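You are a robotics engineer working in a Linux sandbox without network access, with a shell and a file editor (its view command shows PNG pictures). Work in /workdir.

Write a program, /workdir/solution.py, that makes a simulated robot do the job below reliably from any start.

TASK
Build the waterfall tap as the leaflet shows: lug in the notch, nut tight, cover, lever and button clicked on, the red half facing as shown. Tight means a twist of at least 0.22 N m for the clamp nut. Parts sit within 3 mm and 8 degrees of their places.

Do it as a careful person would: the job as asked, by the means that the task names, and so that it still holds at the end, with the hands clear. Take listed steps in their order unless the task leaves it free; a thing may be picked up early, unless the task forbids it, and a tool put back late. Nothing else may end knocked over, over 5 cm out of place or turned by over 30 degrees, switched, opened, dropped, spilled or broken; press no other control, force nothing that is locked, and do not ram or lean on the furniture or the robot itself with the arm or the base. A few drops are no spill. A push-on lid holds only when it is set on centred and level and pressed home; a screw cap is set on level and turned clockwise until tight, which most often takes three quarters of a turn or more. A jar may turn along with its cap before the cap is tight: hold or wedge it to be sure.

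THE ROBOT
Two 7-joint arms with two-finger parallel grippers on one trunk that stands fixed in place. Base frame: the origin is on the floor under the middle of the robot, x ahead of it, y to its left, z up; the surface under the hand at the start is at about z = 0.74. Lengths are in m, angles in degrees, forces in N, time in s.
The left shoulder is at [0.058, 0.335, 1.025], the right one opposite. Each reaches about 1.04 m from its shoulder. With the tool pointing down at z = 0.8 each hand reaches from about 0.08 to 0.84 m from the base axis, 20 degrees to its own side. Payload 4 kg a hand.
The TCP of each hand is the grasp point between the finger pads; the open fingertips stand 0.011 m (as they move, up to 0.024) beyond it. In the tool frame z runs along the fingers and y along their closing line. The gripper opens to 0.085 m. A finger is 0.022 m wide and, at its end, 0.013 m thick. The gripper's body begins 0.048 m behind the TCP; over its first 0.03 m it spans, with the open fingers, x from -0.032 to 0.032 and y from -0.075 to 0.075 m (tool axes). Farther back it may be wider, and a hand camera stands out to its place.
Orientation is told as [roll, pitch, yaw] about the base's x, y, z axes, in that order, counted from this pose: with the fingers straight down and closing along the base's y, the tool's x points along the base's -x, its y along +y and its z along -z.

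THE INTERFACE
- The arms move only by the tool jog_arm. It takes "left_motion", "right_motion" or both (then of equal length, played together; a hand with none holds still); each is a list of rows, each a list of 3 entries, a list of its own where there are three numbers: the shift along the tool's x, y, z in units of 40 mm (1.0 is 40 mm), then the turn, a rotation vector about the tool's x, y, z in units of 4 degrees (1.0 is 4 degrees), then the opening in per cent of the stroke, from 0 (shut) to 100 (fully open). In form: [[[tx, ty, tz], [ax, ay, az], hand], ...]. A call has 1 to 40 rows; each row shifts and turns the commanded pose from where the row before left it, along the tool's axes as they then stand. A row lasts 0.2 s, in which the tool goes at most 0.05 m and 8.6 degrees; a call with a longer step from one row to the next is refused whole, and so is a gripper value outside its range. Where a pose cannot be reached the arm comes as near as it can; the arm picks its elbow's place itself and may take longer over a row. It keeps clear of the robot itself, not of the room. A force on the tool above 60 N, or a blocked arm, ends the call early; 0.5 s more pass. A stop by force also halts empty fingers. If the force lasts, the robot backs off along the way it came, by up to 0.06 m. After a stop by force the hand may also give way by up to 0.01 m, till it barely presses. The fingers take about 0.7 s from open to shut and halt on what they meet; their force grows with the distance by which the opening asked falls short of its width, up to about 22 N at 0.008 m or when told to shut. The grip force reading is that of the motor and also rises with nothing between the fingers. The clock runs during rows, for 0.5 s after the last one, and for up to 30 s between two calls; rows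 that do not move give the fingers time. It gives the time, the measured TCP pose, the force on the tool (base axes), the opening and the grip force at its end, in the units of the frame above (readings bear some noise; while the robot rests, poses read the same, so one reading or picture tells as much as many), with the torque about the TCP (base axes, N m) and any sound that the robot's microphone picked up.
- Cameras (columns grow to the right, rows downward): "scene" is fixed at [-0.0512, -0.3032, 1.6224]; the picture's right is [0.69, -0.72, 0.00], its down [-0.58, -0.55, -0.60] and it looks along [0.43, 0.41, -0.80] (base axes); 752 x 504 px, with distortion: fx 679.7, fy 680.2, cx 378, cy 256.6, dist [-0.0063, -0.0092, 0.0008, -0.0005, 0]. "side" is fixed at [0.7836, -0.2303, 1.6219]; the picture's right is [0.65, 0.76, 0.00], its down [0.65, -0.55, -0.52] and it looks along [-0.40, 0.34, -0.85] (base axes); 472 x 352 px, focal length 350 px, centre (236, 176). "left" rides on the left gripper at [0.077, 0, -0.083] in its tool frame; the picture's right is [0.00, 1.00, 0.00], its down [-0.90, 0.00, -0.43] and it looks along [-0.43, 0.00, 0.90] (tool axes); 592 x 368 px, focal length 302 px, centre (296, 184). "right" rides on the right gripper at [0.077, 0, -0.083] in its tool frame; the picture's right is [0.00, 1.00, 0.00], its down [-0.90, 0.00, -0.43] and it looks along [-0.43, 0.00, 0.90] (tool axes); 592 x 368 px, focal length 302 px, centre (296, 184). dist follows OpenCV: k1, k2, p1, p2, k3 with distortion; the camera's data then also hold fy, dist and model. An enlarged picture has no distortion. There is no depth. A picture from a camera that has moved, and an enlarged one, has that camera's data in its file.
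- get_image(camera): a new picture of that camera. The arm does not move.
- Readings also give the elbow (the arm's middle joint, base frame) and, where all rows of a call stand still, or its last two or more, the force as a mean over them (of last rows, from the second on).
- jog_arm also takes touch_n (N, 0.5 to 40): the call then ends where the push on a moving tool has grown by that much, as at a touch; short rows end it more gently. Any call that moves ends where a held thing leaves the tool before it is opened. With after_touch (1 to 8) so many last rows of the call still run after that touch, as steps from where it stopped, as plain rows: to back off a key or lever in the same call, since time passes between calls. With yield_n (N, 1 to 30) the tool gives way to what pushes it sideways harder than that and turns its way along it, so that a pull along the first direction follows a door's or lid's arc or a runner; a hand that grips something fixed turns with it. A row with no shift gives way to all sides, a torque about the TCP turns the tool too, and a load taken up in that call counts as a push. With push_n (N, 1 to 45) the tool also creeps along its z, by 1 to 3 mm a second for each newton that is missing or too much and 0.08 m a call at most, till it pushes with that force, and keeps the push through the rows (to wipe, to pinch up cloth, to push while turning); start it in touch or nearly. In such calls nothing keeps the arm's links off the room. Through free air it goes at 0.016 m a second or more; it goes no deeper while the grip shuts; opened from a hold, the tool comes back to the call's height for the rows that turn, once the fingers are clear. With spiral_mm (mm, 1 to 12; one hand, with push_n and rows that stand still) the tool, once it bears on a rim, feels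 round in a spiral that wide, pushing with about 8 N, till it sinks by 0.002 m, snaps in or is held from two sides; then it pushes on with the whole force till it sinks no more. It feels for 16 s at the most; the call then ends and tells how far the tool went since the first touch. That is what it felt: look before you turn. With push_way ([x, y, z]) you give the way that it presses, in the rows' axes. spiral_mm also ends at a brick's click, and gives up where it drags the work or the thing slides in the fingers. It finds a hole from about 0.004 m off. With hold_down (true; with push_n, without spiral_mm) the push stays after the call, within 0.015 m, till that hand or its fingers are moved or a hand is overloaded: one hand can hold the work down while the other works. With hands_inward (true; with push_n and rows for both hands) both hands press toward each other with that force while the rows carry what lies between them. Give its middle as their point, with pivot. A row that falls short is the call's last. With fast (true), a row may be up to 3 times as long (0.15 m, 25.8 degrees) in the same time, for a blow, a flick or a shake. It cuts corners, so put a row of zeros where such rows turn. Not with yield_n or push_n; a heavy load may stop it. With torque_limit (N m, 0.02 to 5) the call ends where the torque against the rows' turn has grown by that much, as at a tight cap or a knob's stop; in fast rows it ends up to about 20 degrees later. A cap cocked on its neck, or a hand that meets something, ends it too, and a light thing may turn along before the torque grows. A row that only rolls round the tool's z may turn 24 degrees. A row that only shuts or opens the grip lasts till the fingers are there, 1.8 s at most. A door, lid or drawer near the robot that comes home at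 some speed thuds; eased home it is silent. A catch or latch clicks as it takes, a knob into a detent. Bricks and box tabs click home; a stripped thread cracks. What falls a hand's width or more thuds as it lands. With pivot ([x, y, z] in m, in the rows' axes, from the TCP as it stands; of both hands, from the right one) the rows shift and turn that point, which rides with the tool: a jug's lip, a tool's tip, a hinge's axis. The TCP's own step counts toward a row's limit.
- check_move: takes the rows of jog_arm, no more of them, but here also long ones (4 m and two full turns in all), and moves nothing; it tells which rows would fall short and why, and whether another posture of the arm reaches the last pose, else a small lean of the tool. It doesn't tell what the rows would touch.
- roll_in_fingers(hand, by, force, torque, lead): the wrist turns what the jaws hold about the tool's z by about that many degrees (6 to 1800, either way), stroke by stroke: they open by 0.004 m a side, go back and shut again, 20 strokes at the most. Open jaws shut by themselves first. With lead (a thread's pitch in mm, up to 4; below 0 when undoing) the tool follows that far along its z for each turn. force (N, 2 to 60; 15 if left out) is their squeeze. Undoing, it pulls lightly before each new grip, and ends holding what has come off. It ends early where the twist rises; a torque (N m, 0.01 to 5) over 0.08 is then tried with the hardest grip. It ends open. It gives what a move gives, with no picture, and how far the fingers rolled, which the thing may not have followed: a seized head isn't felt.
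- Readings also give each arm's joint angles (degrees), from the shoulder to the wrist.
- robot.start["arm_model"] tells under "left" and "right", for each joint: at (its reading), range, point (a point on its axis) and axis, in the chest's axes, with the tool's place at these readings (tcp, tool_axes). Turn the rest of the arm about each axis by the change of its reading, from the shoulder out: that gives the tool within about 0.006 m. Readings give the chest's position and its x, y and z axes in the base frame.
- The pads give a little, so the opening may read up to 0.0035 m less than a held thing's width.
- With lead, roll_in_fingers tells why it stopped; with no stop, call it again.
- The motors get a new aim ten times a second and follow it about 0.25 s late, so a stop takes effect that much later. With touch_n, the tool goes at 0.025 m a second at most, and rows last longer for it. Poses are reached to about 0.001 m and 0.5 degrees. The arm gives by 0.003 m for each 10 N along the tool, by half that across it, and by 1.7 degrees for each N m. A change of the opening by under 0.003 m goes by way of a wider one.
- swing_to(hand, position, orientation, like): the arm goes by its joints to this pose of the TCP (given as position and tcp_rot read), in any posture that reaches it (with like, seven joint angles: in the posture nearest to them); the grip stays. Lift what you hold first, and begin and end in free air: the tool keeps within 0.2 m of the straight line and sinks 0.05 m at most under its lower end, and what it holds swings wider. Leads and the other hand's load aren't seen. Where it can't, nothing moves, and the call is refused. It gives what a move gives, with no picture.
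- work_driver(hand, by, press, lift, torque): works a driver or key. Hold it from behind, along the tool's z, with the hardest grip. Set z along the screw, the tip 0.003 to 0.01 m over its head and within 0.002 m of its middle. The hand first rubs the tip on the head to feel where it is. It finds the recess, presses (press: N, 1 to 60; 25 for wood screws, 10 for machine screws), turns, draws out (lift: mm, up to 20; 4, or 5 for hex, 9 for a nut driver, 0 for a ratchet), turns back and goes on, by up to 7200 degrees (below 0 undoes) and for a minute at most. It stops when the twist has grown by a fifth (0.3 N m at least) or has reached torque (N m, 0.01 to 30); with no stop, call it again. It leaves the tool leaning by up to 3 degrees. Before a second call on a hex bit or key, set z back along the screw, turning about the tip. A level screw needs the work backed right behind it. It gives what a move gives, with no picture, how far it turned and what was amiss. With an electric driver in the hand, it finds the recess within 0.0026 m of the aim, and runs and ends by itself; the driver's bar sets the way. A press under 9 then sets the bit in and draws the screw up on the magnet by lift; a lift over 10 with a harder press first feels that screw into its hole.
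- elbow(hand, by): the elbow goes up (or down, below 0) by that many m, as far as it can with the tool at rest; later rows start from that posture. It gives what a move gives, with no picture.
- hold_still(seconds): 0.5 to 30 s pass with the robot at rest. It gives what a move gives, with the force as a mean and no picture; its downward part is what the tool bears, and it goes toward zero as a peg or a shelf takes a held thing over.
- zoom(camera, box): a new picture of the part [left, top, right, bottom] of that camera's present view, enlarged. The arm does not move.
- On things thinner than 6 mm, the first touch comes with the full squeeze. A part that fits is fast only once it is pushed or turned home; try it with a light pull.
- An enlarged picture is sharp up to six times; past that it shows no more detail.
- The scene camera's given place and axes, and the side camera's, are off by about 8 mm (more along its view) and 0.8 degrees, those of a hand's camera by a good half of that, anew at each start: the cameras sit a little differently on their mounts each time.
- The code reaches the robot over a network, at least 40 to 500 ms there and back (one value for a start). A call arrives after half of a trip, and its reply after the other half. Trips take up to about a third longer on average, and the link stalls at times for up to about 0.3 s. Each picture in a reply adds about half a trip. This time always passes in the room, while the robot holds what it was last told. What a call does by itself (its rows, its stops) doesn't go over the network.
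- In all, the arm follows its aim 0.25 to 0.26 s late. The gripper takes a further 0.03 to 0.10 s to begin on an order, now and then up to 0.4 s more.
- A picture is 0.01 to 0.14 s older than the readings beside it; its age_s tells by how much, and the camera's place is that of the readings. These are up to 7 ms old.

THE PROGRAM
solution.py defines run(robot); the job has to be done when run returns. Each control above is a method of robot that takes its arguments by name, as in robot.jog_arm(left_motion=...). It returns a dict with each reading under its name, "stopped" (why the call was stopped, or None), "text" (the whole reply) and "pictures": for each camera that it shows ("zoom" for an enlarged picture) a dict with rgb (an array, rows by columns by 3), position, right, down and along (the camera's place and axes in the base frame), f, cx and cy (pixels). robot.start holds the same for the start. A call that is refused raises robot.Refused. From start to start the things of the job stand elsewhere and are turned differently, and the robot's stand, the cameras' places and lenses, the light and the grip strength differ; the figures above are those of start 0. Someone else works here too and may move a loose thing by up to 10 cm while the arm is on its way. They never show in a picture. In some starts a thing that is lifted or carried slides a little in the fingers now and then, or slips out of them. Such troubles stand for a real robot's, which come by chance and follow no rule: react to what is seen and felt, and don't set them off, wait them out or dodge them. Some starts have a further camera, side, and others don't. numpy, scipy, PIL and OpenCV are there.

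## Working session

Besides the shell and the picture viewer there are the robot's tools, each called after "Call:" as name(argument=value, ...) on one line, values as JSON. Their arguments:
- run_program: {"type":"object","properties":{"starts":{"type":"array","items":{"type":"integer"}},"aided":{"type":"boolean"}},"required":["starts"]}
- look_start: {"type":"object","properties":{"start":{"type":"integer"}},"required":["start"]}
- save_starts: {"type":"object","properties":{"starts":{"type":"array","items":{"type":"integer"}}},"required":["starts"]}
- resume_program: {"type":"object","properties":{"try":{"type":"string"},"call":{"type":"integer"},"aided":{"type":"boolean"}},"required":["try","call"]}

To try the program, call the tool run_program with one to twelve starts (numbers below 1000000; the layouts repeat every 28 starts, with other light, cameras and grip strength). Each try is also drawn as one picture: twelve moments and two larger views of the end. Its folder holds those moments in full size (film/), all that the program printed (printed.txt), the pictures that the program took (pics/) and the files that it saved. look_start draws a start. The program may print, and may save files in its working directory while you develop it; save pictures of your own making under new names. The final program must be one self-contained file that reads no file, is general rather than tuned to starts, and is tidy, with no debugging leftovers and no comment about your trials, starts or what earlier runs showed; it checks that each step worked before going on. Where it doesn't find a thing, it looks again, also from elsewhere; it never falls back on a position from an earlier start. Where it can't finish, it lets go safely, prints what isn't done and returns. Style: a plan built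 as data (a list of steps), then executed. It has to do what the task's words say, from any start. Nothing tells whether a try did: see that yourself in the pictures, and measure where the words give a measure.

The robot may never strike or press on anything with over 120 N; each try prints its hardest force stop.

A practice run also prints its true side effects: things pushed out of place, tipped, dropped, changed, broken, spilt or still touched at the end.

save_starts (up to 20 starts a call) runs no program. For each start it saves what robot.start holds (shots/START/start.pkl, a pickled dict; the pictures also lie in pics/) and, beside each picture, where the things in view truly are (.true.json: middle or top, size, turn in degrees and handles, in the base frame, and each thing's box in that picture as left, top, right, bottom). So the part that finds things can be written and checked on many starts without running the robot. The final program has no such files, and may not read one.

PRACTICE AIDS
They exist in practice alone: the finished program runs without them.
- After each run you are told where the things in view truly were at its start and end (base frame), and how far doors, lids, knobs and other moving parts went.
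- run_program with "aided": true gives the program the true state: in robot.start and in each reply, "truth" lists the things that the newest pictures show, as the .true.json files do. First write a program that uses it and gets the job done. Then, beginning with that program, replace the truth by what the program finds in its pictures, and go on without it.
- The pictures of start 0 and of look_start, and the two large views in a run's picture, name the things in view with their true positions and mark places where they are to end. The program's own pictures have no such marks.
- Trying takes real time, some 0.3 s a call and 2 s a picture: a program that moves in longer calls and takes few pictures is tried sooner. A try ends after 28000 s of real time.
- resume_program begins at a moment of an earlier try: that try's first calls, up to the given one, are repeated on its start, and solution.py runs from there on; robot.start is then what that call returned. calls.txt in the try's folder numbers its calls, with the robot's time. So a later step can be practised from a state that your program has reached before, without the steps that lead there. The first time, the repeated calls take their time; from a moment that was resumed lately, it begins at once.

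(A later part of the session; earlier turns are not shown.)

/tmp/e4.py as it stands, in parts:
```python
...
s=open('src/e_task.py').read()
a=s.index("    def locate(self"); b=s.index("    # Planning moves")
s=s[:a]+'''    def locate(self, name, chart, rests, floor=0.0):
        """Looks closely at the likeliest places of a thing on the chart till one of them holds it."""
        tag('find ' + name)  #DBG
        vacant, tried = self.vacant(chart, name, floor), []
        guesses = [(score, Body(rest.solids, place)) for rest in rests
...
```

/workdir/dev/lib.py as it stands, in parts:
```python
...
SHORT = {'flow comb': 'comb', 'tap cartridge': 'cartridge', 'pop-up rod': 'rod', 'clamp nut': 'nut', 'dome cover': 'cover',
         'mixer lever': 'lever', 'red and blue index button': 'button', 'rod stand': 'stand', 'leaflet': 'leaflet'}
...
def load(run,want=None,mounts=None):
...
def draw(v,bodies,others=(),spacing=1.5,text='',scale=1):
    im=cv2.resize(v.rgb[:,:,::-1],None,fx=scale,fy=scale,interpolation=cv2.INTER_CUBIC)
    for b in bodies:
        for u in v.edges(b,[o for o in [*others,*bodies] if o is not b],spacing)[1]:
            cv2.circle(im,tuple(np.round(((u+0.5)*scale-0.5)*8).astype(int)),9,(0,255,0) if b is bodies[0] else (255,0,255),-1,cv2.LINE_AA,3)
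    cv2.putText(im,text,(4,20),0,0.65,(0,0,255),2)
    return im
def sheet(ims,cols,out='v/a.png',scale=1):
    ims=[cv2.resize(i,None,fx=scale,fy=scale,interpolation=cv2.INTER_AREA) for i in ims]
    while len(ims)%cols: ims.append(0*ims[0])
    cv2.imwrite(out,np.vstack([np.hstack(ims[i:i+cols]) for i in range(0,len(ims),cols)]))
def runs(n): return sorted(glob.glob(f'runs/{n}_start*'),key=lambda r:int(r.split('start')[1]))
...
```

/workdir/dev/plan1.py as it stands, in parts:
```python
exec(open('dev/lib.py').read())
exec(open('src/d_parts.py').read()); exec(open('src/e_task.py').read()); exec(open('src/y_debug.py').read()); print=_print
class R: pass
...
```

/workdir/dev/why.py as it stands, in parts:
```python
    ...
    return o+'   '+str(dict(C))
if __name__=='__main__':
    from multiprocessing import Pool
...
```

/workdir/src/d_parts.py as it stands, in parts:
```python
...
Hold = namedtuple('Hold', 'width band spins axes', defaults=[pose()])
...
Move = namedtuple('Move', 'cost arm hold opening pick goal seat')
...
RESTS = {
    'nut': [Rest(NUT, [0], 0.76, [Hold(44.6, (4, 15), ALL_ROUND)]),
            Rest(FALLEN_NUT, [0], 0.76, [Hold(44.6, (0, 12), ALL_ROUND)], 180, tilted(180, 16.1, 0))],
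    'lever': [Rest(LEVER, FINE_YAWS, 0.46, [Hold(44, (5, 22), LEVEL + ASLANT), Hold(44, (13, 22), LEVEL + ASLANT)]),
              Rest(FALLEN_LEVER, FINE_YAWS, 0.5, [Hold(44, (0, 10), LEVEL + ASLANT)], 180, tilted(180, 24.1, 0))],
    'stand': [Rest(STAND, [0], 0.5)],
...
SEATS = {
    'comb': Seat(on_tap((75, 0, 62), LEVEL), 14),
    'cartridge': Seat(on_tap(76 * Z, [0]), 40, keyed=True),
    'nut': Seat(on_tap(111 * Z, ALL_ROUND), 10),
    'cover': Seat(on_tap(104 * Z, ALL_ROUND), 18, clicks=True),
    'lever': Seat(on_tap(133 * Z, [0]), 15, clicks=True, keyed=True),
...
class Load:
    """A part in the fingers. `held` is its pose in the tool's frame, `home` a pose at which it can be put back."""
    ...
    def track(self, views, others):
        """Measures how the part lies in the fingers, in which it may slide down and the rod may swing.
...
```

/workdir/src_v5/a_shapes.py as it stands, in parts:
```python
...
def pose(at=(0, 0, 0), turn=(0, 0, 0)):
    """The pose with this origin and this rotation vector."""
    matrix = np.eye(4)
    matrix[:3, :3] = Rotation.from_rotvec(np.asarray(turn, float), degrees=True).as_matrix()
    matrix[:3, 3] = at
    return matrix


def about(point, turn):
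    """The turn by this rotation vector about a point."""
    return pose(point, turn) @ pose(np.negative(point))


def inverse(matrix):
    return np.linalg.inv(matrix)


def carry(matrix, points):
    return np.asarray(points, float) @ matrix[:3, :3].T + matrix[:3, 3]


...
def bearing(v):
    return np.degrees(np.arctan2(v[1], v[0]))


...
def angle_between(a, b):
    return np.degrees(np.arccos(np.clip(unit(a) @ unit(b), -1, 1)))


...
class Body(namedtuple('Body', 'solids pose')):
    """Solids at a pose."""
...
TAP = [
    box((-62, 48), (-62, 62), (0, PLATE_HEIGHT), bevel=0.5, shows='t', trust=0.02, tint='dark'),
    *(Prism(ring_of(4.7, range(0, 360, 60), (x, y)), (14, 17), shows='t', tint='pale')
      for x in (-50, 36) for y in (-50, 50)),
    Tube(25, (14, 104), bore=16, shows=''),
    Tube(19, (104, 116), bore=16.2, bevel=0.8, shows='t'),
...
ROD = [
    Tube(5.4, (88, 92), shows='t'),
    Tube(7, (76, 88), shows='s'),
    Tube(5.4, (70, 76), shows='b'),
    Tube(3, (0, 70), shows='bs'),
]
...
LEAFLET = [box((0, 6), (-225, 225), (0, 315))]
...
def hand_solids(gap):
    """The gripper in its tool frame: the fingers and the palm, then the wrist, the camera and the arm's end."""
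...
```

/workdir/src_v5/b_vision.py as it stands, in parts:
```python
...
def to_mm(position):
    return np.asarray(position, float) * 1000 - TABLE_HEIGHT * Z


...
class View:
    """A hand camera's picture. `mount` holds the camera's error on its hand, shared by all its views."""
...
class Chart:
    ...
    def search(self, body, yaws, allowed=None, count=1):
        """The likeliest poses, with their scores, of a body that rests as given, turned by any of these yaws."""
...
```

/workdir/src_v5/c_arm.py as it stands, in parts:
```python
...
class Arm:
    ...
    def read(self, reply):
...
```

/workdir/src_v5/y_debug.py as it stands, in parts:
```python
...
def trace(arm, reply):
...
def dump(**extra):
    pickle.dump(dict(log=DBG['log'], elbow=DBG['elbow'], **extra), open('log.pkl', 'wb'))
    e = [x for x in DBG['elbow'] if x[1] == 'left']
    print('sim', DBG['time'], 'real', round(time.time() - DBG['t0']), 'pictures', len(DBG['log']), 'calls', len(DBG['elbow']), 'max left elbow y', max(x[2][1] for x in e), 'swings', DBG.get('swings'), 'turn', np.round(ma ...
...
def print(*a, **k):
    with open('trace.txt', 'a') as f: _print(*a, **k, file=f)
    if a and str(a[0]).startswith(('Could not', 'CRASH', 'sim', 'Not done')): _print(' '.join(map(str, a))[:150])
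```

View /workdir/v/a.png

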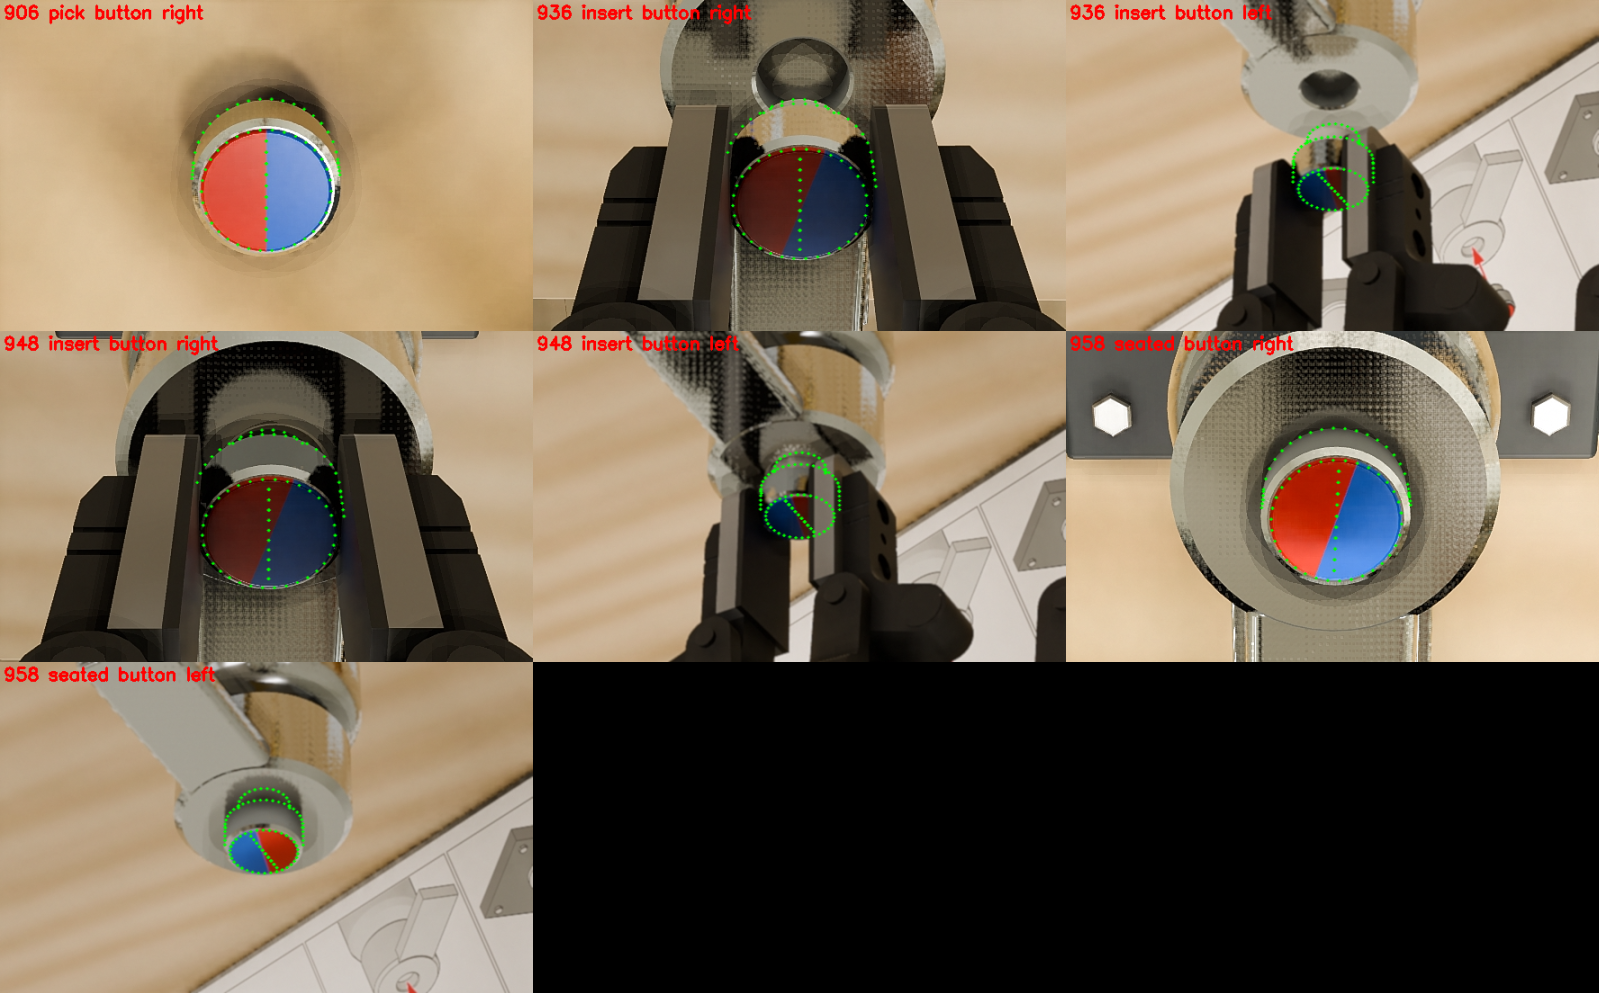

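```bash
cd /workdir; cat > dev/t2.py <<'EOF'
import re,glob
for f in sorted(glob.glob('runs/0[23]*/trace.txt')):
    for l in open(f):
        m=re.search(r'load (\w+) like.* err \[(.*?)\] yaw (-?\d+) tilt (\d+)',l)
        if m and 'stale' not in l:
            n,e,y,t=m.groups(); e=[float(x) for x in e.split()]; y=int(y); t=int(t)
            if n=='comb': y=(y+90)%180-90
            if n in('comb','cartridge','lever','button') and abs(y)>3 or n!='rod' and (t>3 or max(map(abs,e[:2]))>2): print(f[5:-10],l.strip()[:190])
EOF
python3 dev/t2.py | head -70; grep -h "load " runs/02[3-8]*/trace.txt runs/031*/trace.txt | wc -l
```

```text
023_start12 [579]   load lever like 0.65 gap 44.00 shift [-0.1 -0.3  0. ] turn [ 0.  -0.   3.4] true [ 0.3  0.2 27.1] err [0.7 0.4 0. ] yaw -4 tilt 0
023_start12 [588]   load lever like 0.72 gap 44.00 shift [-0.  -0.1 -0.7] turn [ 0.  -0.   2.2] true [-0.  -0.6 27.5] err [-0.1 -0.7  1.1] yaw -7 tilt 0
023_start12 [599]   load lever like 0.73 gap 44.00 shift [0.  0.1 0.2] turn [-0.  -0.  -0.9] true [-0.1 -0.3 27.7] err [-0.1 -0.5  1.1] yaw -5 tilt 0
023_start12 [603]   load lever like 0.77 gap 44.00 shift [-0.  -0.1 -0.2] turn [-0.   0.  -0.3] true [-0.1 -0.2 27.2] err [-0.2 -0.3  0.8] yaw -5 tilt 0
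023_start2 [339]   load cartridge like 0.70 gap 20.80 shift [-0.   1.1 -0.6] turn [-0.   0.  -1.7] true [-1.  -0.4 68.3] err [-0.4 -0.5  0.3] yaw 4 tilt 0
023_start2 [654]   load lever like 0.74 gap 44.10 shift [-0.   0.  -0.3] turn [0. 0. 3.] true [ 0.9  0.4 27.4] err [-0.9  0.3  1.2] yaw -4 tilt 0
023_start2 [659]   load lever like 0.74 gap 44.10 shift [ 0.  -0.  -0.1] turn [0.  0.  1.3] true [ 1.  -0.  26.9] err [-1.  -0.1  0.9] yaw -6 tilt 0
023_start6 [619]   load lever like 0.70 gap 44.30 shift [-0.   0.2  0.1] turn [-0.   0.   3.6] true [-1.7 -0.1 26.7] err [ 1.1  0.1 -0.4] yaw -7 tilt 0
023_start6 [632]   load lever like 0.72 gap 44.30 shift [ 0. -0. -0.] turn [-0.  0.  3.] true [-1.8 -0.  26.8] err [ 1.3  0.3 -0.2] yaw -10 tilt 0
023_start6 [638]   load lever like 0.72 gap 44.30 shift [ 0.   0.3 -0.5] turn [ 0.  -0.  -0.2] true [-1.3  0.3 27.2] err [0.7 0.3 0.7] yaw -9 tilt 0
023_start9 [538]   load lever like 0.66 gap 44.10 shift [ 0.  -0.5  0.2] turn [0.  0.  3.2] true [ 0.  -0.1 27.6] err [-0.5  0.2  0.2] yaw -4 tilt 0
023_start9 [549]   load lever like 0.70 gap 44.10 shift [-0.   0.1 -0.1] turn [-0. -0. -0.] true [-0.3  0.7 27.3] err [-0.5  0.9  0. ] yaw -4 tilt 0
024_start2 [287]   load comb like [0.57 0.56] gap 31.90 scan [-1.5  0.   0. ] shift [-0.3 -1.3 -0.2] turn [-0. -0. -0.] true [-0.2  0.6 39.8] err [-0.9  2.1 -0. ] yaw 179 tilt 0
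026_start23 [685]   load cover like [0.6 0.5] gap 50.60 scan [ 0.  -1.8 -0. ] shift [ 0.4 -0.3  1.6] turn [-0. -0. -0.] true [ 3.5 -0.4 31.2] err [0.4 1.8 2.1] yaw 61 tilt 8
026_start23 [701]   load cover like [0.61 0.52] gap 50.60 scan [ 0.5  0.  -0. ] shift [0.  0.2 0. ] turn [-0. -0. -0.] true [ 2.4  0.2 31.4] err [0.4 0.6 2. ] yaw 61 tilt 8
026_start23 [711]   load cover like [0.52 0.39] gap 50.20 scan [ 0.5  0.  -0. ] shift [-0.  -0.  -0.1] turn [-0.  0. -0.] true [ 2.8  0.5 31.7] err [0.8 0.9 2.5] yaw 65 tilt 8
026_start23 [727]   load cover like [0.62 0.52] gap 50.20 scan [ 0.5  0.  -0. ] shift [-0.1  0.3 -0.5] turn [-0. -0.  0.] true [ 2.6  0.6 31.3] err [0.6 0.8 2.5] yaw 65 tilt 8
026_start23 [744]   load cover like [0.6 0.5] gap 50.20 scan [ 0.  0. -0.] shift [-0.1 -0.4 -0.3] turn [-0. -0. -0.] true [ 2.4  0.2 30.9] err [0.5 0.8 2.4] yaw 65 tilt 7
026_start23 [761]   load cover like [0.62 0.52] gap 50.20 scan [ 0.  0. -0.] shift [-0.  -0.  -0.1] turn [-0.  0. -0.] true [ 2.4  0.3 30.9] err [0.6 0.8 2.6] yaw 65 tilt 7
026_start23 [773]   load cover like [0.52 0.44] gap 50.20 scan [ 0.5 -0.6 -0. ] shift [0.1 0.1 0.4] turn [-0.  0. -0.] true [ 2.6  1.1 31. ] err [1.3 0.7 2.3] yaw 65 tilt 7
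026_start23 [788]   load cover like [0.62 0.53] gap 50.20 scan [ 0.5  0.6 -0. ] shift [-0.1  0.1 -0.6] turn [-0. -0.  0.] true [ 2.5  0.6 29.8] err [0.8 1.  1.7] yaw 66 tilt 7
026_start23 [805]   load cover like [0.6  0.49] gap 50.20 scan [ 0.  0. -0.] shift [-0.   0.1 -0. ] turn [-0.  0. -0.] true [ 2.7  0.4 29.6] err [0.6 1.3 1.6] yaw 66 tilt 6
028_start0 [370]   load cartridge like [0.64 0.74] gap 20.80 scan [ 0.5 -0.  -0. ] shift [-0.   0.7  0.5] turn [ 0. -0. -0.] true [-0.7  0.  69.5] err [ 0.8 -0.9  0.4] yaw 7 tilt 0
028_start0 [389]   load cartridge like [0.63 0.68] gap 20.80 scan [ 0.  -0.6 -0. ] shift [ 0.  -0.6  0.3] turn [-0.  0.  0.] true [ 0.  -0.6 68.8] err [ 0.  -0.9 -0.6] yaw 7 tilt 1
028_start0 [403]   load cartridge like [0.59 0.59] gap 20.80 scan [ 0.5 -0.6 -0. ] shift [-0.   0.3 -0.3] turn [-0.  0.  0.] true [-1.   0.9 69. ] err [ 1.   0.3 -0.1] yaw 7 tilt 1
028_start0 [717]   load cover like [0.67 0.57] gap 50.20 scan [ 0.5 -7.2 -0. ] shift [ 0.   0.7 -1. ] turn [ 0.  0. -0.] true [-0.   0.4 35. ] err [ 0.9 -0.4  3.5] yaw 90 tilt 4
028_start0 [734]   load cover like [0.63 0.52] gap 50.20 scan [ 0.  -6.6 -0. ] shift [ 0.1 -1.3 -0.5] turn [-0. -0.  0.] true [-0.   0.1 34.6] err [1.1 0.6 3.5] yaw 90 tilt 6
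028_start0 [747]   load cover like [0.72 0.54] gap 50.20 scan [ 1.  -4.2 -0. ] shift [-0.1  1.1 -2.8] turn [ 0.  0. -0.] true [-0.8 -0.2 34.9] err [ 1.6 -0.8  6.7] yaw 90 tilt 7
028_start0 [753]   load cover like [0.67 0.49] gap 50.20 scan [ 0.5 -4.2 -0. ] shift [-0.  -0.4  0.2] turn [-0. -0.  0.] true [-0.2 -1.  35. ] err [ 1.  -1.1  6.6] yaw 90 tilt 7
028_start0 [770]   load cover like [0.75 0.54] gap 50.20 scan [ 1.  -1.8 -0. ] shift [ 0.   0.5 -3.2] turn [ 0.  0. -0.] true [ 0.2  0.4 30.8] err [ 0.8 -0.3  5.6] yaw 90 tilt 5
031_start120 [793]   load lever like [0.53 0.53] gap 43.60 scan [ 0. -3. -0.] shift [0.  0.2 3.1] turn [ 0. -0.  0.] true [ 1.1  0.5 35.3] err [-1.4  0.8  5.1] yaw -1 tilt 6
031_start120 [807]   load lever like [0.57 0.52] gap 43.60 scan [-0.5 -3.  -0. ] shift [-0.  -0.6 -0.5] turn [-0.  0.  0.] true [ 0.1  0.6 34.9] err [-0.1  0.9  5.3] yaw -1 tilt 6
031_start120 [818]   load lever like [0.54 0.46] gap 43.60 scan [ 0. -3. -0.] shift [ 0.   0.8 -0.7] turn [0. 0. 0.] true [ 0.5 -0.1 34.7] err [-1.2 -0.2  5.8] yaw -2 tilt 6
031_start121 [936]   load button like [0.65 0.51] gap 18.70 scan [ 0.   0.6 -0. ] shift [ 0.  -0.3 -0.7] turn [ 0. -0. -0.] true [-0.2  0.4 31.6] err [0.3 0.7 0.9] yaw 19 tilt 1
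031_start121 [948]   load button like [0.65 0.56] gap 18.70 scan [ 0.   0.6 -0. ] shift [ 0.  -0.1 -0.1] turn [-0. -0. -0.] true [-0.6 -0.4 30.9] err [ 0.7 -0.   0.3] yaw 19 tilt 1
853
```

```bash
cd /workdir; grep  "load rod\|insert rod" runs/031*/trace.txt | grep -v start121 | cut -c10-210
```

```text
start114/trace.txt:[929]   load rod like [0.77 0.9 ] gap 13.70 scan [ 0.  -0.6  0. ] shift [-0.3  0.6  0.5] turn [-0.4 -0.2 -0. ] true [ -1.7   0.1 103.1] err [-1.1 -0.4  0.9] yaw -175 tilt 0
start114/trace.txt:[942]   load rod like [0.79 0.78] gap 13.70 scan [ 0. -0.  0.] shift [ 0.1 -0.2 -0.3] turn [ 0.  0. -0.] true [ -2.3   1.  103.3] err [-0.4  0.7  1.4] yaw -175 tilt 1
start114/trace.txt:    [960] insert rod r [549.9  18.8 117.6] F[0.3 0.3 0.2] gap 13.7 | row 25 (right hand): touch | 
start114/trace.txt:[960]   load rod like [0.73 0.74] gap 13.70 scan [ 0.  -0.6 -0.5] shift [-0.5 -0.3  0.8] turn [ 0.3 -0.3  0. ] true [ -1.7   0.9 103.6] err [-1.5  0.9  0.9] yaw -175 tilt 0
start114/trace.txt:[960]   insert rod off [ 0.2  -0.02 -0.16] click False
start120/trace.txt:[983]   load rod like [0.74 0.79] gap 13.60 scan [-0.5  0.6 -4.5] shift [-5.4  0.6 -0.8] turn [-0.8 -3.7 -0. ] true [ -1.4   0.1 100.9] err [-6.1 -0.7  0.6] yaw -179 tilt 1
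start120/trace.txt:[992]   load rod like [0.71 0.87] gap 13.60 scan [-0.5  0.6  0. ] shift [ 5.4 -1.6  0.5] turn [1.2 3.7 0. ] true [ -4.7   0.6 101.6] err [2.6 1.3 0.8] yaw -178 tilt 4
start120/trace.txt:    [1007] insert rod l [ 451.3 -130.   154.6] F[0.4 0.  1.3] gap 13.6 | row 4 (left hand): touch | 
start120/trace.txt:[1007]   load rod like [0.72 0.88] gap 13.60 scan [-0.5 -1.2  3.5] shift [5.5 0.4 1.2] turn [-0.1  3.8  0. ] true [  0.3  -0.1 102.6] err [3.1 0.2 0.4] yaw -176 tilt 3
start120/trace.txt:[1007]   insert rod off [ 3.82 -0.73 38.33] click False
start120/trace.txt:[1014]   load rod like [0.72 0.84] gap 13.60 scan [-0.5 -1.2  4. ] shift [0.  0.2 0.1] turn [-0.3  0.   0. ] true [  0.8  -0.6 103.1] err [ 2.6 -0.4  0.8] yaw -176 tilt 3
start120/trace.txt:[1024]   load rod like [0.73 0.79] gap 13.60 scan [-0.5 -0.6  3.5] shift [-0.6 -0.7 -0.2] turn [ 0.3 -0.5 -0. ] true [  3.4  -0.3 102.1] err [-0.6  0.6  0.1] yaw -176 tilt 1
start120/trace.txt:    [1042] insert rod l [ 450.4 -130.5  116.5] F[ 0.5  1.6 -0.2] gap 13.6 | row 23 (left hand): touch | 
start120/trace.txt:[1042]   load rod like [0.69 0.67] gap 13.60 scan [-0.5 -1.2  4. ] shift [1.  0.8 0.3] turn [-0.4  0.7  0. ] true [  2.5  -0.4 102.5] err [ 1.3 -0.3  0.1] yaw -176 tilt 0
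start120/trace.txt:[1042]   insert rod off [ 0.5  -1.13  0.13] click False
start122/trace.txt:[902]   load rod like [0.74 0.8 ] gap 13.60 scan [ 0. -3.  1.] shift [1.8 0.1 3.3] turn [ 0.1  1.3 -0. ] true [ -0.6   0.6 104.4] err [ 0.6  0.3 -0.1] yaw -154 tilt 1
start122/trace.txt:[915]   load rod like [0.66 0.81] gap 13.60 scan [ 0.  -1.2  1. ] shift [-0.2 -0.2 -2.2] turn [ 0.1 -0.2 -0. ] true [ -0.3   0.8 104.2] err [0.1 0.7 1.9] yaw -154 tilt 0
start122/trace.txt:    [934] insert rod l [448.   19.9 117.9] F[ 0.6 -0.1 -0.1] gap 13.6 | row 22 (left hand): touch | 
start122/trace.txt:[934]   load rod like [0.71 0.76] gap 13.60 scan [ 0.  -3.   1.5] shift [0.4 0.1 1.4] turn [-0.3  0.2  0. ] true [ -0.2   0.3 103.9] err [0.4 0.1 0.2] yaw -154 tilt 0
start122/trace.txt:[934]   insert rod off [-0.83  0.13 -0.13] click False
start123/trace.txt:[841]   load rod like [0.78 0.9 ] gap 14.00 scan [-0.5 -0.   0. ] shift [ 0.1 -0.7  0.3] turn [ 0.1  0.1 -0. ] true [ -3.1   0.3 101.9] err [-0.6  0.9 -0.4] yaw -155 tilt 0
start123/trace.txt:[852]   load rod like [0.8  0.78] gap 14.00 scan [-0.5  0.6  0. ] shift [ 0.2  0.3 -0.6] turn [-0.1  0.1  0. ] true [ -2.7   0.5 102.3] err [-0.9  0.8  0.7] yaw -155 tilt 0
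start123/trace.txt:    [868] insert rod l [499.8  69.7 115.9] F[0.2 0.4 0.9] gap 14.0 | row 24 (left hand): touch | 
start123/trace.txt:[868]   load rod like [0.77 0.72] gap 14.00 scan [-0.5  0.6  0. ] shift [-0.1 -0.1 -0.1] turn [ 0.1 -0.1 -0. ] true [ -2.8  -0.5 101.9] err [-0.8 -0.   0.4] yaw -155 tilt 0
start123/trace.txt:[868]   insert rod off [-0.37 -0.49 -0.3 ] click False
start124/trace.txt:[923]   load rod like [0.75 0.75] gap 14.00 scan [0.  0.6 0. ] shift [ 0.6  0.  -0.2] turn [0.1 0.4 0. ] true [ -2.   -0.4 101.8] err [-0.2 -0.5  0.3] yaw 169 tilt 0
start124/trace.txt:[930]   load rod like [0.79 0.7 ] gap 14.00 scan [ 0. -0.  0.] shift [-0.3  0.1  0.4] turn [-0.3 -0.2  0. ] true [ -1.8   0.7 102.3] err [-0.6  0.5  0.4] yaw 169 tilt 1
start124/trace.txt:    [948] insert rod l [450.  -80.9 115.7] F[ 0.3 -0.1  0.4] gap 14.0 | row 24 (left hand): touch | 
start124/trace.txt:[948]   load rod like [0.73 0.73] gap 14.00 scan [ 0. -0.  0.] shift [ 0.  0. -0.] turn [ 0.3  0.  -0. ] true [ -2.5  -0.  101.7] err [ 0.  -0.2 -0.2] yaw 169 tilt 1
start124/trace.txt:[948]   insert rod off [ 0.33 -0.07 -0.38] click False
start125/trace.txt:[942]   load rod like [0.74 0.84] gap 14.10 scan [0.5 1.2 0. ] shift [-0.2  0.7 -1. ] turn [-0.  -0.2 -0. ] true [ -3.6  -0.1 101.6] err [ 0.1 -0.5  1. ] yaw -143 tilt 0
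start125/trace.txt:[954]   load rod like [0.73 0.69] gap 14.10 scan [ 0.   1.2 -0.5] shift [-0.  -0.3  0. ] turn [-0. -0. -0.] true [ -3.   -0.6 101.8] err [-0.5 -0.7  1.2] yaw -143 tilt 0
start125/trace.txt:    [972] insert rod l [500.7 -79.8 115.6] F[-0.2 -0.2  0.8] gap 14.1 | row 24 (left hand): touch | 
start125/trace.txt:[972]   load rod like [0.7  0.68] gap 14.10 scan [0.5 1.2 0. ] shift [0.2 0.  0. ] turn [0.2 0.2 0. ] true [ -2.7  -0.1 101.6] err [-0.6 -0.3  1. ] yaw -143 tilt 0
start125/trace.txt:[972]   insert rod off [0.59 0.32 0.53] click False
start126/trace.txt:[892]   load rod like [0.72 0.81] gap 13.40 scan [ 0.5  0.6 -0.5] shift [-0.9  0.5 -0.3] turn [-0.1 -0.6 -0. ] true [ -3.4   0.2 101.9] err [-0.5  0.1  0.7] yaw 160 tilt 0
start126/trace.txt:[904]   load rod like [0.75 0.72] gap 13.40 scan [ 0.5  0.6 -0.5] shift [-0.1  0.2 -0.2] turn [ 0.  -0.1  0. ] true [ -4.5   0.4 101.7] err [ 0.5 -0.   0.6] yaw 160 tilt 1
start126/trace.txt:    [922] insert rod l [549.5 -31.2 115.6] F[-0.1  0.6  0. ] gap 13.4 | row 24 (left hand): touch | 
start126/trace.txt:[922]   load rod like [0.67 0.68] gap 13.40 scan [ 0.5 -0.  -0.5] shift [ 0.4 -0.2  0.2] turn [0.1 0.3 0. ] true [ -3.6   0.7 101.6] err [0.  0.5 0.3] yaw 160 tilt 1
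start126/trace.txt:[922]   insert rod off [-0.05 -0.38  0.3 ] click False
start127/trace.txt:[890]   load rod like [0.8  0.88] gap 14.10 scan [ 0.   1.2 -1. ] shift [-1.  -0.3 -0.9] turn [ 0.4 -0.7  0. ] true [ -3.9   0.9 102.1] err [0.  0.7 1.5] yaw 144 tilt 1
start127/trace.txt:[902]   load rod like [0.81 0.74] gap 14.10 scan [ 0.   1.2 -1. ] shift [ 0.2  0.8 -0. ] turn [-0.6  0.1 -0. ] true [ -4.    0.7 102.1] err [ 0.4 -0.2  1.5] yaw 144 tilt 1
start127/trace.txt:    [916] insert rod l [548.6  19.5 115.6] F[ 0.3 -0.6  0.5] gap 14.1 | row 25 (left hand): touch | 
start127/trace.txt:[916]   load rod like [0.77 0.63] gap 14.10 scan [ 0.5  1.2 -1.5] shift [-2.2  0.  -0.1] turn [ 0.1 -1.5  0. ] true [ -4.2   1.1 101.5] err [-1.7  0.2  1. ] yaw 144 tilt 1
start127/trace.txt:[916]   insert rod off [-1.18  0.15  0.66] click False
start128/trace.txt:[1089]   load rod like [0.66 0.74] gap 14.20 scan [-0.5  0.6  0.5] shift [ 0.6 -0.2 -0.8] turn [-0.   0.1 -0. ] true [-40.6  -0.4  95.4] err [ 0.  -0.3  0.6] yaw 165 tilt 0
start128/trace.txt:[1103]   load rod like [0.65 0.64] gap 14.20 scan [-0.5  0.6  0. ] shift [-0.7  0.   1. ] turn [ 0.  -0.2 -0. ] true [-40.8  -0.1  95.6] err [-0.1 -0.1 -0.3] yaw 165 tilt 0
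start128/trace.txt:[1120]   load rod like [0.68 0.69] gap 14.20 scan [-0.5  0.6  0. ] shift [ 0.1 -0.  -0.7] turn [-0.2 -0.1 -0. ] true [-41.1  -0.   95.4] err [-0.   0.1  0.4] yaw 165 tilt 0
start128/trace.txt:[1120]   insert rod off [0.31 0.6  2.99] click False
start129/trace.txt:[816]   load rod like [0.73 0.9 ] gap 14.00 scan [ 0.5 -0.6  0. ] shift [0.1 0.8 0.8] turn [-0.2  0.1  0. ] true [ -2.2   0.2 101.4] err [-0.3 -0.6 -1. ] yaw 141 tilt 1
start129/trace.txt:[827]   load rod like [0.62 0.8 ] gap 14.00 scan [0.5 0.6 0. ] shift [ 0.2  0.1 -1.6] turn [-0.2  0.1 -0. ] true [ -2.4   0.1 101.6] err [ 0.  -0.8  0.8] yaw 141 tilt 1
start129/trace.txt:    [838] insert rod r [499.6 -80.1 115.6] F[-0.2 -0.7 -0.3] gap 14.0 | row 23 (right hand): touch | 
start129/trace.txt:[838]   load rod like [0.71 0.57] gap 14.00 scan [-0.5 -0.6 -4. ] shift [-5.6 -1.3  1. ] turn [ 0.5 -3.9  0. ] true [ -2.1   0.3 101.6] err [-5.9  0.7 -0.2] yaw 141 tilt 1
start129/trace.txt:[838]   insert rod off [-3.22  0.75 -0.53] click False
start130/trace.txt:[987]   load rod like [0.83 0.94] gap 14.10 scan [ 0.   1.2 -0.5] shift [-1.   0.7 -1.2] turn [-0.4 -0.7 -0. ] true [ -2.6  -0.8 100.1] err [-1.1 -1.1  0.9] yaw -167 tilt 0
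start130/trace.txt:[999]   load rod like [0.73 0.8 ] gap 14.10 scan [ 0.5  1.2 -0.5] shift [ 0.5 -0.2  0.2] turn [0.3 0.4 0. ] true [ -2.6  -0.4 101. ] err [-0.6 -0.5  1.6] yaw -167 tilt 0
start130/trace.txt:    [1017] insert rod r [599.  -80.4 114.5] F[ 0.4 -0.2  0.6] gap 14.1 | row 23 (right hand): touch | 
start130/trace.txt:[1017]   load rod like [0.74 0.  ] gap 14.10 scan [ 0.   1.2 -3. ] shift [-4.1 -0.6 -0.3] turn [ 0.1 -2.8  0. ] true [ -2.7  -0.8 100.5] err [-4.6 -0.3  1.4] yaw -167 tilt 0
start130/trace.txt:[1017]   insert rod off [-1.88  0.06  1.12] click False
```

```bash
cd /workdir; export OMP_NUM_THREADS=1 OPENBLAS_NUM_THREADS=1; ls runs/02[4-9]*/log.pkl runs/03*/log.pkl | tr '\n' ' '; cat > dev/t3.py <<'EOF'
exec(open('dev/lib.py').read())
ims=[]
for r,ts in (('031_start121',(1026,1037,1071,1103)),('031_start120',(983,992)),('031_start129',(838,))):
    D=pickle.load(open(f'runs/{r}/log.pkl','rb'))
    D,V,m=load(f'runs/{r}',lambda t:t=='insert rod',D['mounts'])
    for v in V:
        l=D['log'][v.index]
        if any(abs(l['time']-t)<1.5 for t in ts):
            ims.append(draw(v,[Body(ROD,p) for k,p in l.get('bodies',[])][-1:],spacing=4,text=f"{r[-3:]} {l['time']:.0f} {v.side}"))
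sheet(ims[:12],4,'v/a.png',0.8)
EOF
python3 dev/t3.py
```

```text
runs/024_start10/log.pkl runs/024_start13/log.pkl runs/024_start15/log.pkl runs/024_start18/log.pkl runs/024_start2/log.pkl runs/024_start8/log.pkl runs/025_start14/log.pkl runs/025_start17/log.pkl runs/025_start19/log.pkl runs/025_start20/log.pkl runs/025_start21/log.pkl runs/025_start22/log.pkl runs/025_start23/log.pkl runs/025_start24/log.pkl runs/026_start17/log.pkl runs/026_start19/log.pkl runs/026_start20/log.pkl runs/026_start21/log.pkl runs/026_start22/log.pkl runs/026_start23/log.pkl runs/026_start24/log.pkl runs/026_start25/log.pkl runs/026_start26/log.pkl runs/026_start27/log.pkl runs/027_start2/log.pkl runs/027_start25/log.pkl runs/027_start9/log.pkl runs/028_start0/log.pkl runs/028_start1/log.pkl runs/028_start20/log.pkl runs/028_start26/log.pkl runs/028_start3/log.pkl runs/028_start4/log.pkl runs/028_start5/log.pkl runs/028_start6/log.pkl runs/028_start7/log.pkl runs/029_start29/log.pkl runs/029_start30/log.pkl runs/029_start32/log.pkl runs/029_start33/log.pkl runs/029_start34/log.pkl runs/029_start36/log.pkl runs/029_start37/log.pkl runs/029_start38/log.pkl runs/029_start39/log.pkl runs/029_start40/log.pkl runs/030_start41/log.pkl runs/030_start42/log.pkl runs/030_start43/log.pkl runs/030_start45/log.pkl runs/030_start46/log.pkl runs/030_start47/log.pkl runs/030_start49/log.pkl runs/030_start50/log.pkl runs/030_start51/log.pkl runs/030_start52/log.pkl runs/031_start114/log.pkl runs/031_start120/log.pkl runs/031_start121/log.pkl runs/031_start122/log.pkl runs/031_start123/log.pkl runs/031_start124/log.pkl runs/031_start125/log.pkl runs/031_start126/log.pkl runs/031_start127/log.pkl runs/031_start128/log.pkl runs/031_start129/log.pkl runs/031_start130/log.pkl 
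```

View /workdir/v/a.png

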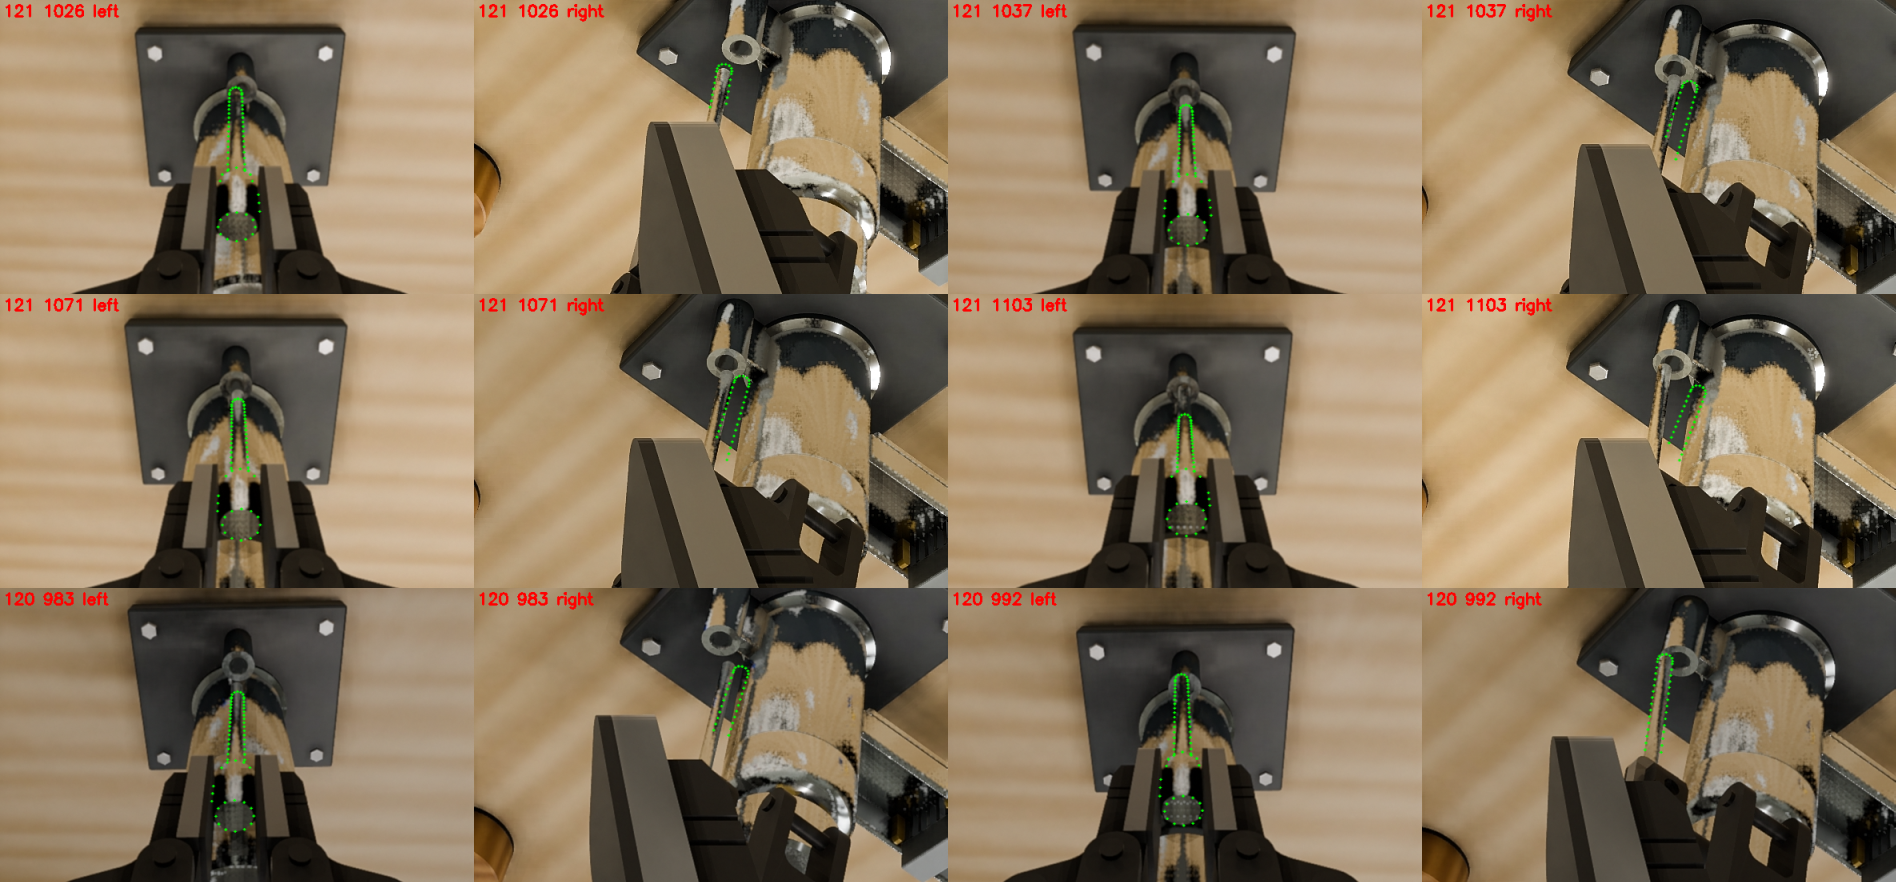

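```bash
cd /workdir; export OMP_NUM_THREADS=1 OPENBLAS_NUM_THREADS=1; cat > dev/mkloads.py <<'EOF'
exec(open('dev/lib.py').read())
out=[]
for r in [r for n in sys.argv[2:] for r in runs(n)]:
    if not os.path.exists(r+'/log.pkl'): continue
    D=pickle.load(open(r+'/log.pkl','rb')); seq=None; L=D['log']
    for i,l in enumerate(L):
        if l['tag'].startswith(('pick','hand over')): seq=None
        if 'holder' not in l or not l['truth']: continue
        name=l['bodies'][-1][0]; t=[x for x in l['truth'] if SHORT[x['name']]==name]
        if seq is None or seq['name']!=name:
            seq=dict(run=r[5:],name=name,taken=inverse(l['holder'][0])@l['prior'],band=l.get('band'),events=[],mounts=D['mounts']); out.append(seq)
        pic=dict(side=l['side'],pic=l['pic'],png=l['png'],tool=l['tool'],gap=l['gap'])
        ev=seq['events']
        if ev and abs(ev[-1]['time']-l['time'])<0.1 and len(ev[-1]['pics'])<2: ev[-1]['pics'].append(pic); ev[-1]['truth']=ev[-1]['truth'] or (t and t[0])
        else: ev.append(dict(time=l['time'],pics=[pic],truth=t and t[0],holder=l['holder'],things=l['things'],old=l['bodies'][-1][1]))
pickle.dump(out,open(sys.argv[1],'wb'))
from collections import Counter
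print(Counter(s['name'] for s in out),Counter(s['name'] for s in out for e in s['events']),Counter(s['run'][:3] for s in out))
EOF
python3 dev/mkloads.py /tmp/loads.pkl 025 026 027 028 031; ls -la /tmp/loads.pkl; python3 - <<'EOF'
import pickle
S=pickle.load(open('/tmp/loads.pkl','rb'))
print([ (s['run'],s['band']) for s in S if s['band'] is None][:3], S[-1]['events'][0]['truth'])
EOF
```

```text
Counter({'comb': 33, 'cartridge': 32, 'nut': 32, 'cover': 32, 'lever': 32, 'button': 31, 'rod': 31}) Counter({'rod': 123, 'comb': 74, 'nut': 67, 'lever': 67, 'cartridge': 66, 'cover': 63, 'button': 50}) Counter({'031': 84, '026': 69, '028': 63, '025': 7})
-rw-r--r-- 1 agent agent 295900938 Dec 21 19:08 /tmp/loads.pkl
[] {'name': 'pop-up rod', 'centre': [0.596, -0.08, 0.854], 'size': [0.014, 0.014, 0.092], 'yaw': 152.0, 'tilt': 0, 'foot_top_z': [0.808, 0.9]}
```

```bash
cd /workdir; export OMP_NUM_THREADS=1 OPENBLAS_NUM_THREADS=1; cat > dev/trk.py <<'EOF'
exec(open('dev/lib.py').read()); exec(open('src/d_parts.py').read())
def show_load(*a): pass
if os.environ.get('P'): exec(open(os.environ['P']).read())
S=pickle.load(open('/tmp/loads.pkl','rb'))
MID=dict(rod=(0,0,46),lever=(22,0,12),cartridge=(1.5,0,35.6),cover=(0,0,12.3),nut=(0,0,8),button=(0,0,7.4),comb=(0,0,13.5))
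class A: pass
def views_of(s,e): return [View(dict(p['pic'],rgb=cv2.imdecode(p['png'],1)),p['tool'],p['gap'],s['mounts'][p['side']]) for p in e['pics']]
def others_of(s,e):
    return [Body({'tap':TAP,'leaflet':LEAFLET}.get(k) or RESTS[k][0].solids,p) for k,p in e['things'].items()]+[Body(hand_solids(e['holder'][1])[:11],e['holder'][0])]
def errors(name,place,t):
    d=carry(place,MID[name])-to_mm(t['centre']); y=(bearing(place[:3,0])-t['yaw']+90+180)%360-180
    if name=='comb': y=(y+90)%180-90
    if name in('rod','nut','cover'): y=0
    return np.r_[np.linalg.norm(d[:2]),d[2],y,angle_between(place[:3,2],Z)-t['tilt']]
def replay(job):
    i,spin,swing,slide=job; s=S[i]; name=s['name']; arm=A(); arm.tool,arm.gap=s['events'][0]['holder']
    place=arm.tool@s['taken']; pinch=carry(place,np.mean(s['band'])*Z)
    place=pose(slide*Z)@about(pinch,swing*arm.tool[:3,1])@place@pose(turn=spin*Z)
    load=Load(name,RESTS[name][0],Move(0,arm,Hold(0,s['band'],[0]),0,0,0,SEATS[name]),place,None); out=[]
    for e in s['events'][:1 if spin or swing or slide else 6]:
        arm.tool,arm.gap=e['holder']; t0=time.time()
        try: load.track(views_of(s,e),others_of(s,e)); lost=0
        except Setback: lost=1
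        if e['truth']: out.append((s['run'],name,round(e['time']),job[1:],errors(name,load.place,e['truth']),errors(name,e['old'],e['truth']),lost,time.time()-t0,e['truth']['tilt']))
    return out
if __name__=='__main__':
    from multiprocessing import Pool
    names=sys.argv[1].split(','); pert=eval(sys.argv[2]) if len(sys.argv)>2 else [(0,0,0)]
    R=[x for o in Pool(2).map(replay,[(i,*p) for i,s in enumerate(S) if s['name'] in names for p in pert],1) for x in o]
    for n in names:
        for p in pert:
            r=[x for x in R if x[1]==n and x[3]==p]; E=np.abs([x[4] for x in r]); O=np.abs([x[5] for x in r])
            bad=lambda E:(E>[1.8,2.2,4,2.6]).any(-1)
            print(n,p,len(r),'mean',E.mean(0),'bad',bad(E).sum(),'| old',O.mean(0),'bad',bad(O).sum(),'lost',sum(x[6] for x in r),'t',round(np.mean([x[7] for x in r]),1))
            for x in [x for x in r if bad(np.abs(x[4]))][:int(os.environ.get('N',12))]: print('     ',x[0],x[2],x[4],'old',x[5],'tilt',x[8],'lost'*x[6])
EOF
time python3 dev/trk.py rod
```

```text
rod (0, 0, 0) 111 mean [1.01 0.66 0.   0.97] bad 15 | old [1.   0.69 0.   0.98] bad 15 lost 0 t 3.2
      026_start20 845 [2.04 0.68 0.   2.8 ] old [2.07 0.72 0.   3.01] tilt 0 
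      026_start20 880 [2.27 0.78 0.   2.52] old [2.28 0.79 0.   2.55] tilt 0 
      026_start22 962 [ 2.07 -0.39  0.    2.87] old [ 2.08 -0.38  0.    2.85] tilt 1 
      026_start22 999 [ 3.07 -0.01  0.    3.  ] old [ 3.07 -0.05  0.    2.97] tilt 1 
      026_start23 1160 [1.82 0.19 0.   1.26] old [ 1.07 -0.92  0.    2.71] tilt 0 
      028_start4 833 [2.68 0.49 0.   3.93] old [2.68 0.49 0.   3.93] tilt 0 
      028_start6 876 [ 8.72 -2.47  0.   11.83] old [ 8.72 -2.47  0.   11.83] tilt 1 
      028_start6 936 [ 2.35 -0.08  0.    3.06] old [ 2.35 -0.08  0.    3.06] tilt 0 
      031_start120 983 [2.68 0.42 0.   3.36] old [2.68 0.42 0.   3.36] tilt 1 
      031_start121 1037 [ 2.86 -0.87  0.    4.09] old [ 2.86 -0.87  0.    4.09] tilt 1 
      031_start121 1052 [ 2.94 -1.46  0.   -2.23] old [ 2.94 -1.46  0.   -2.23] tilt 3 
      031_start121 1071 [ 2.8  -0.96  0.    3.03] old [ 2.8  -0.96  0.    3.03] tilt 2 
real	3m0.829s
user	5m20.262s
sys	0m23.358s
```

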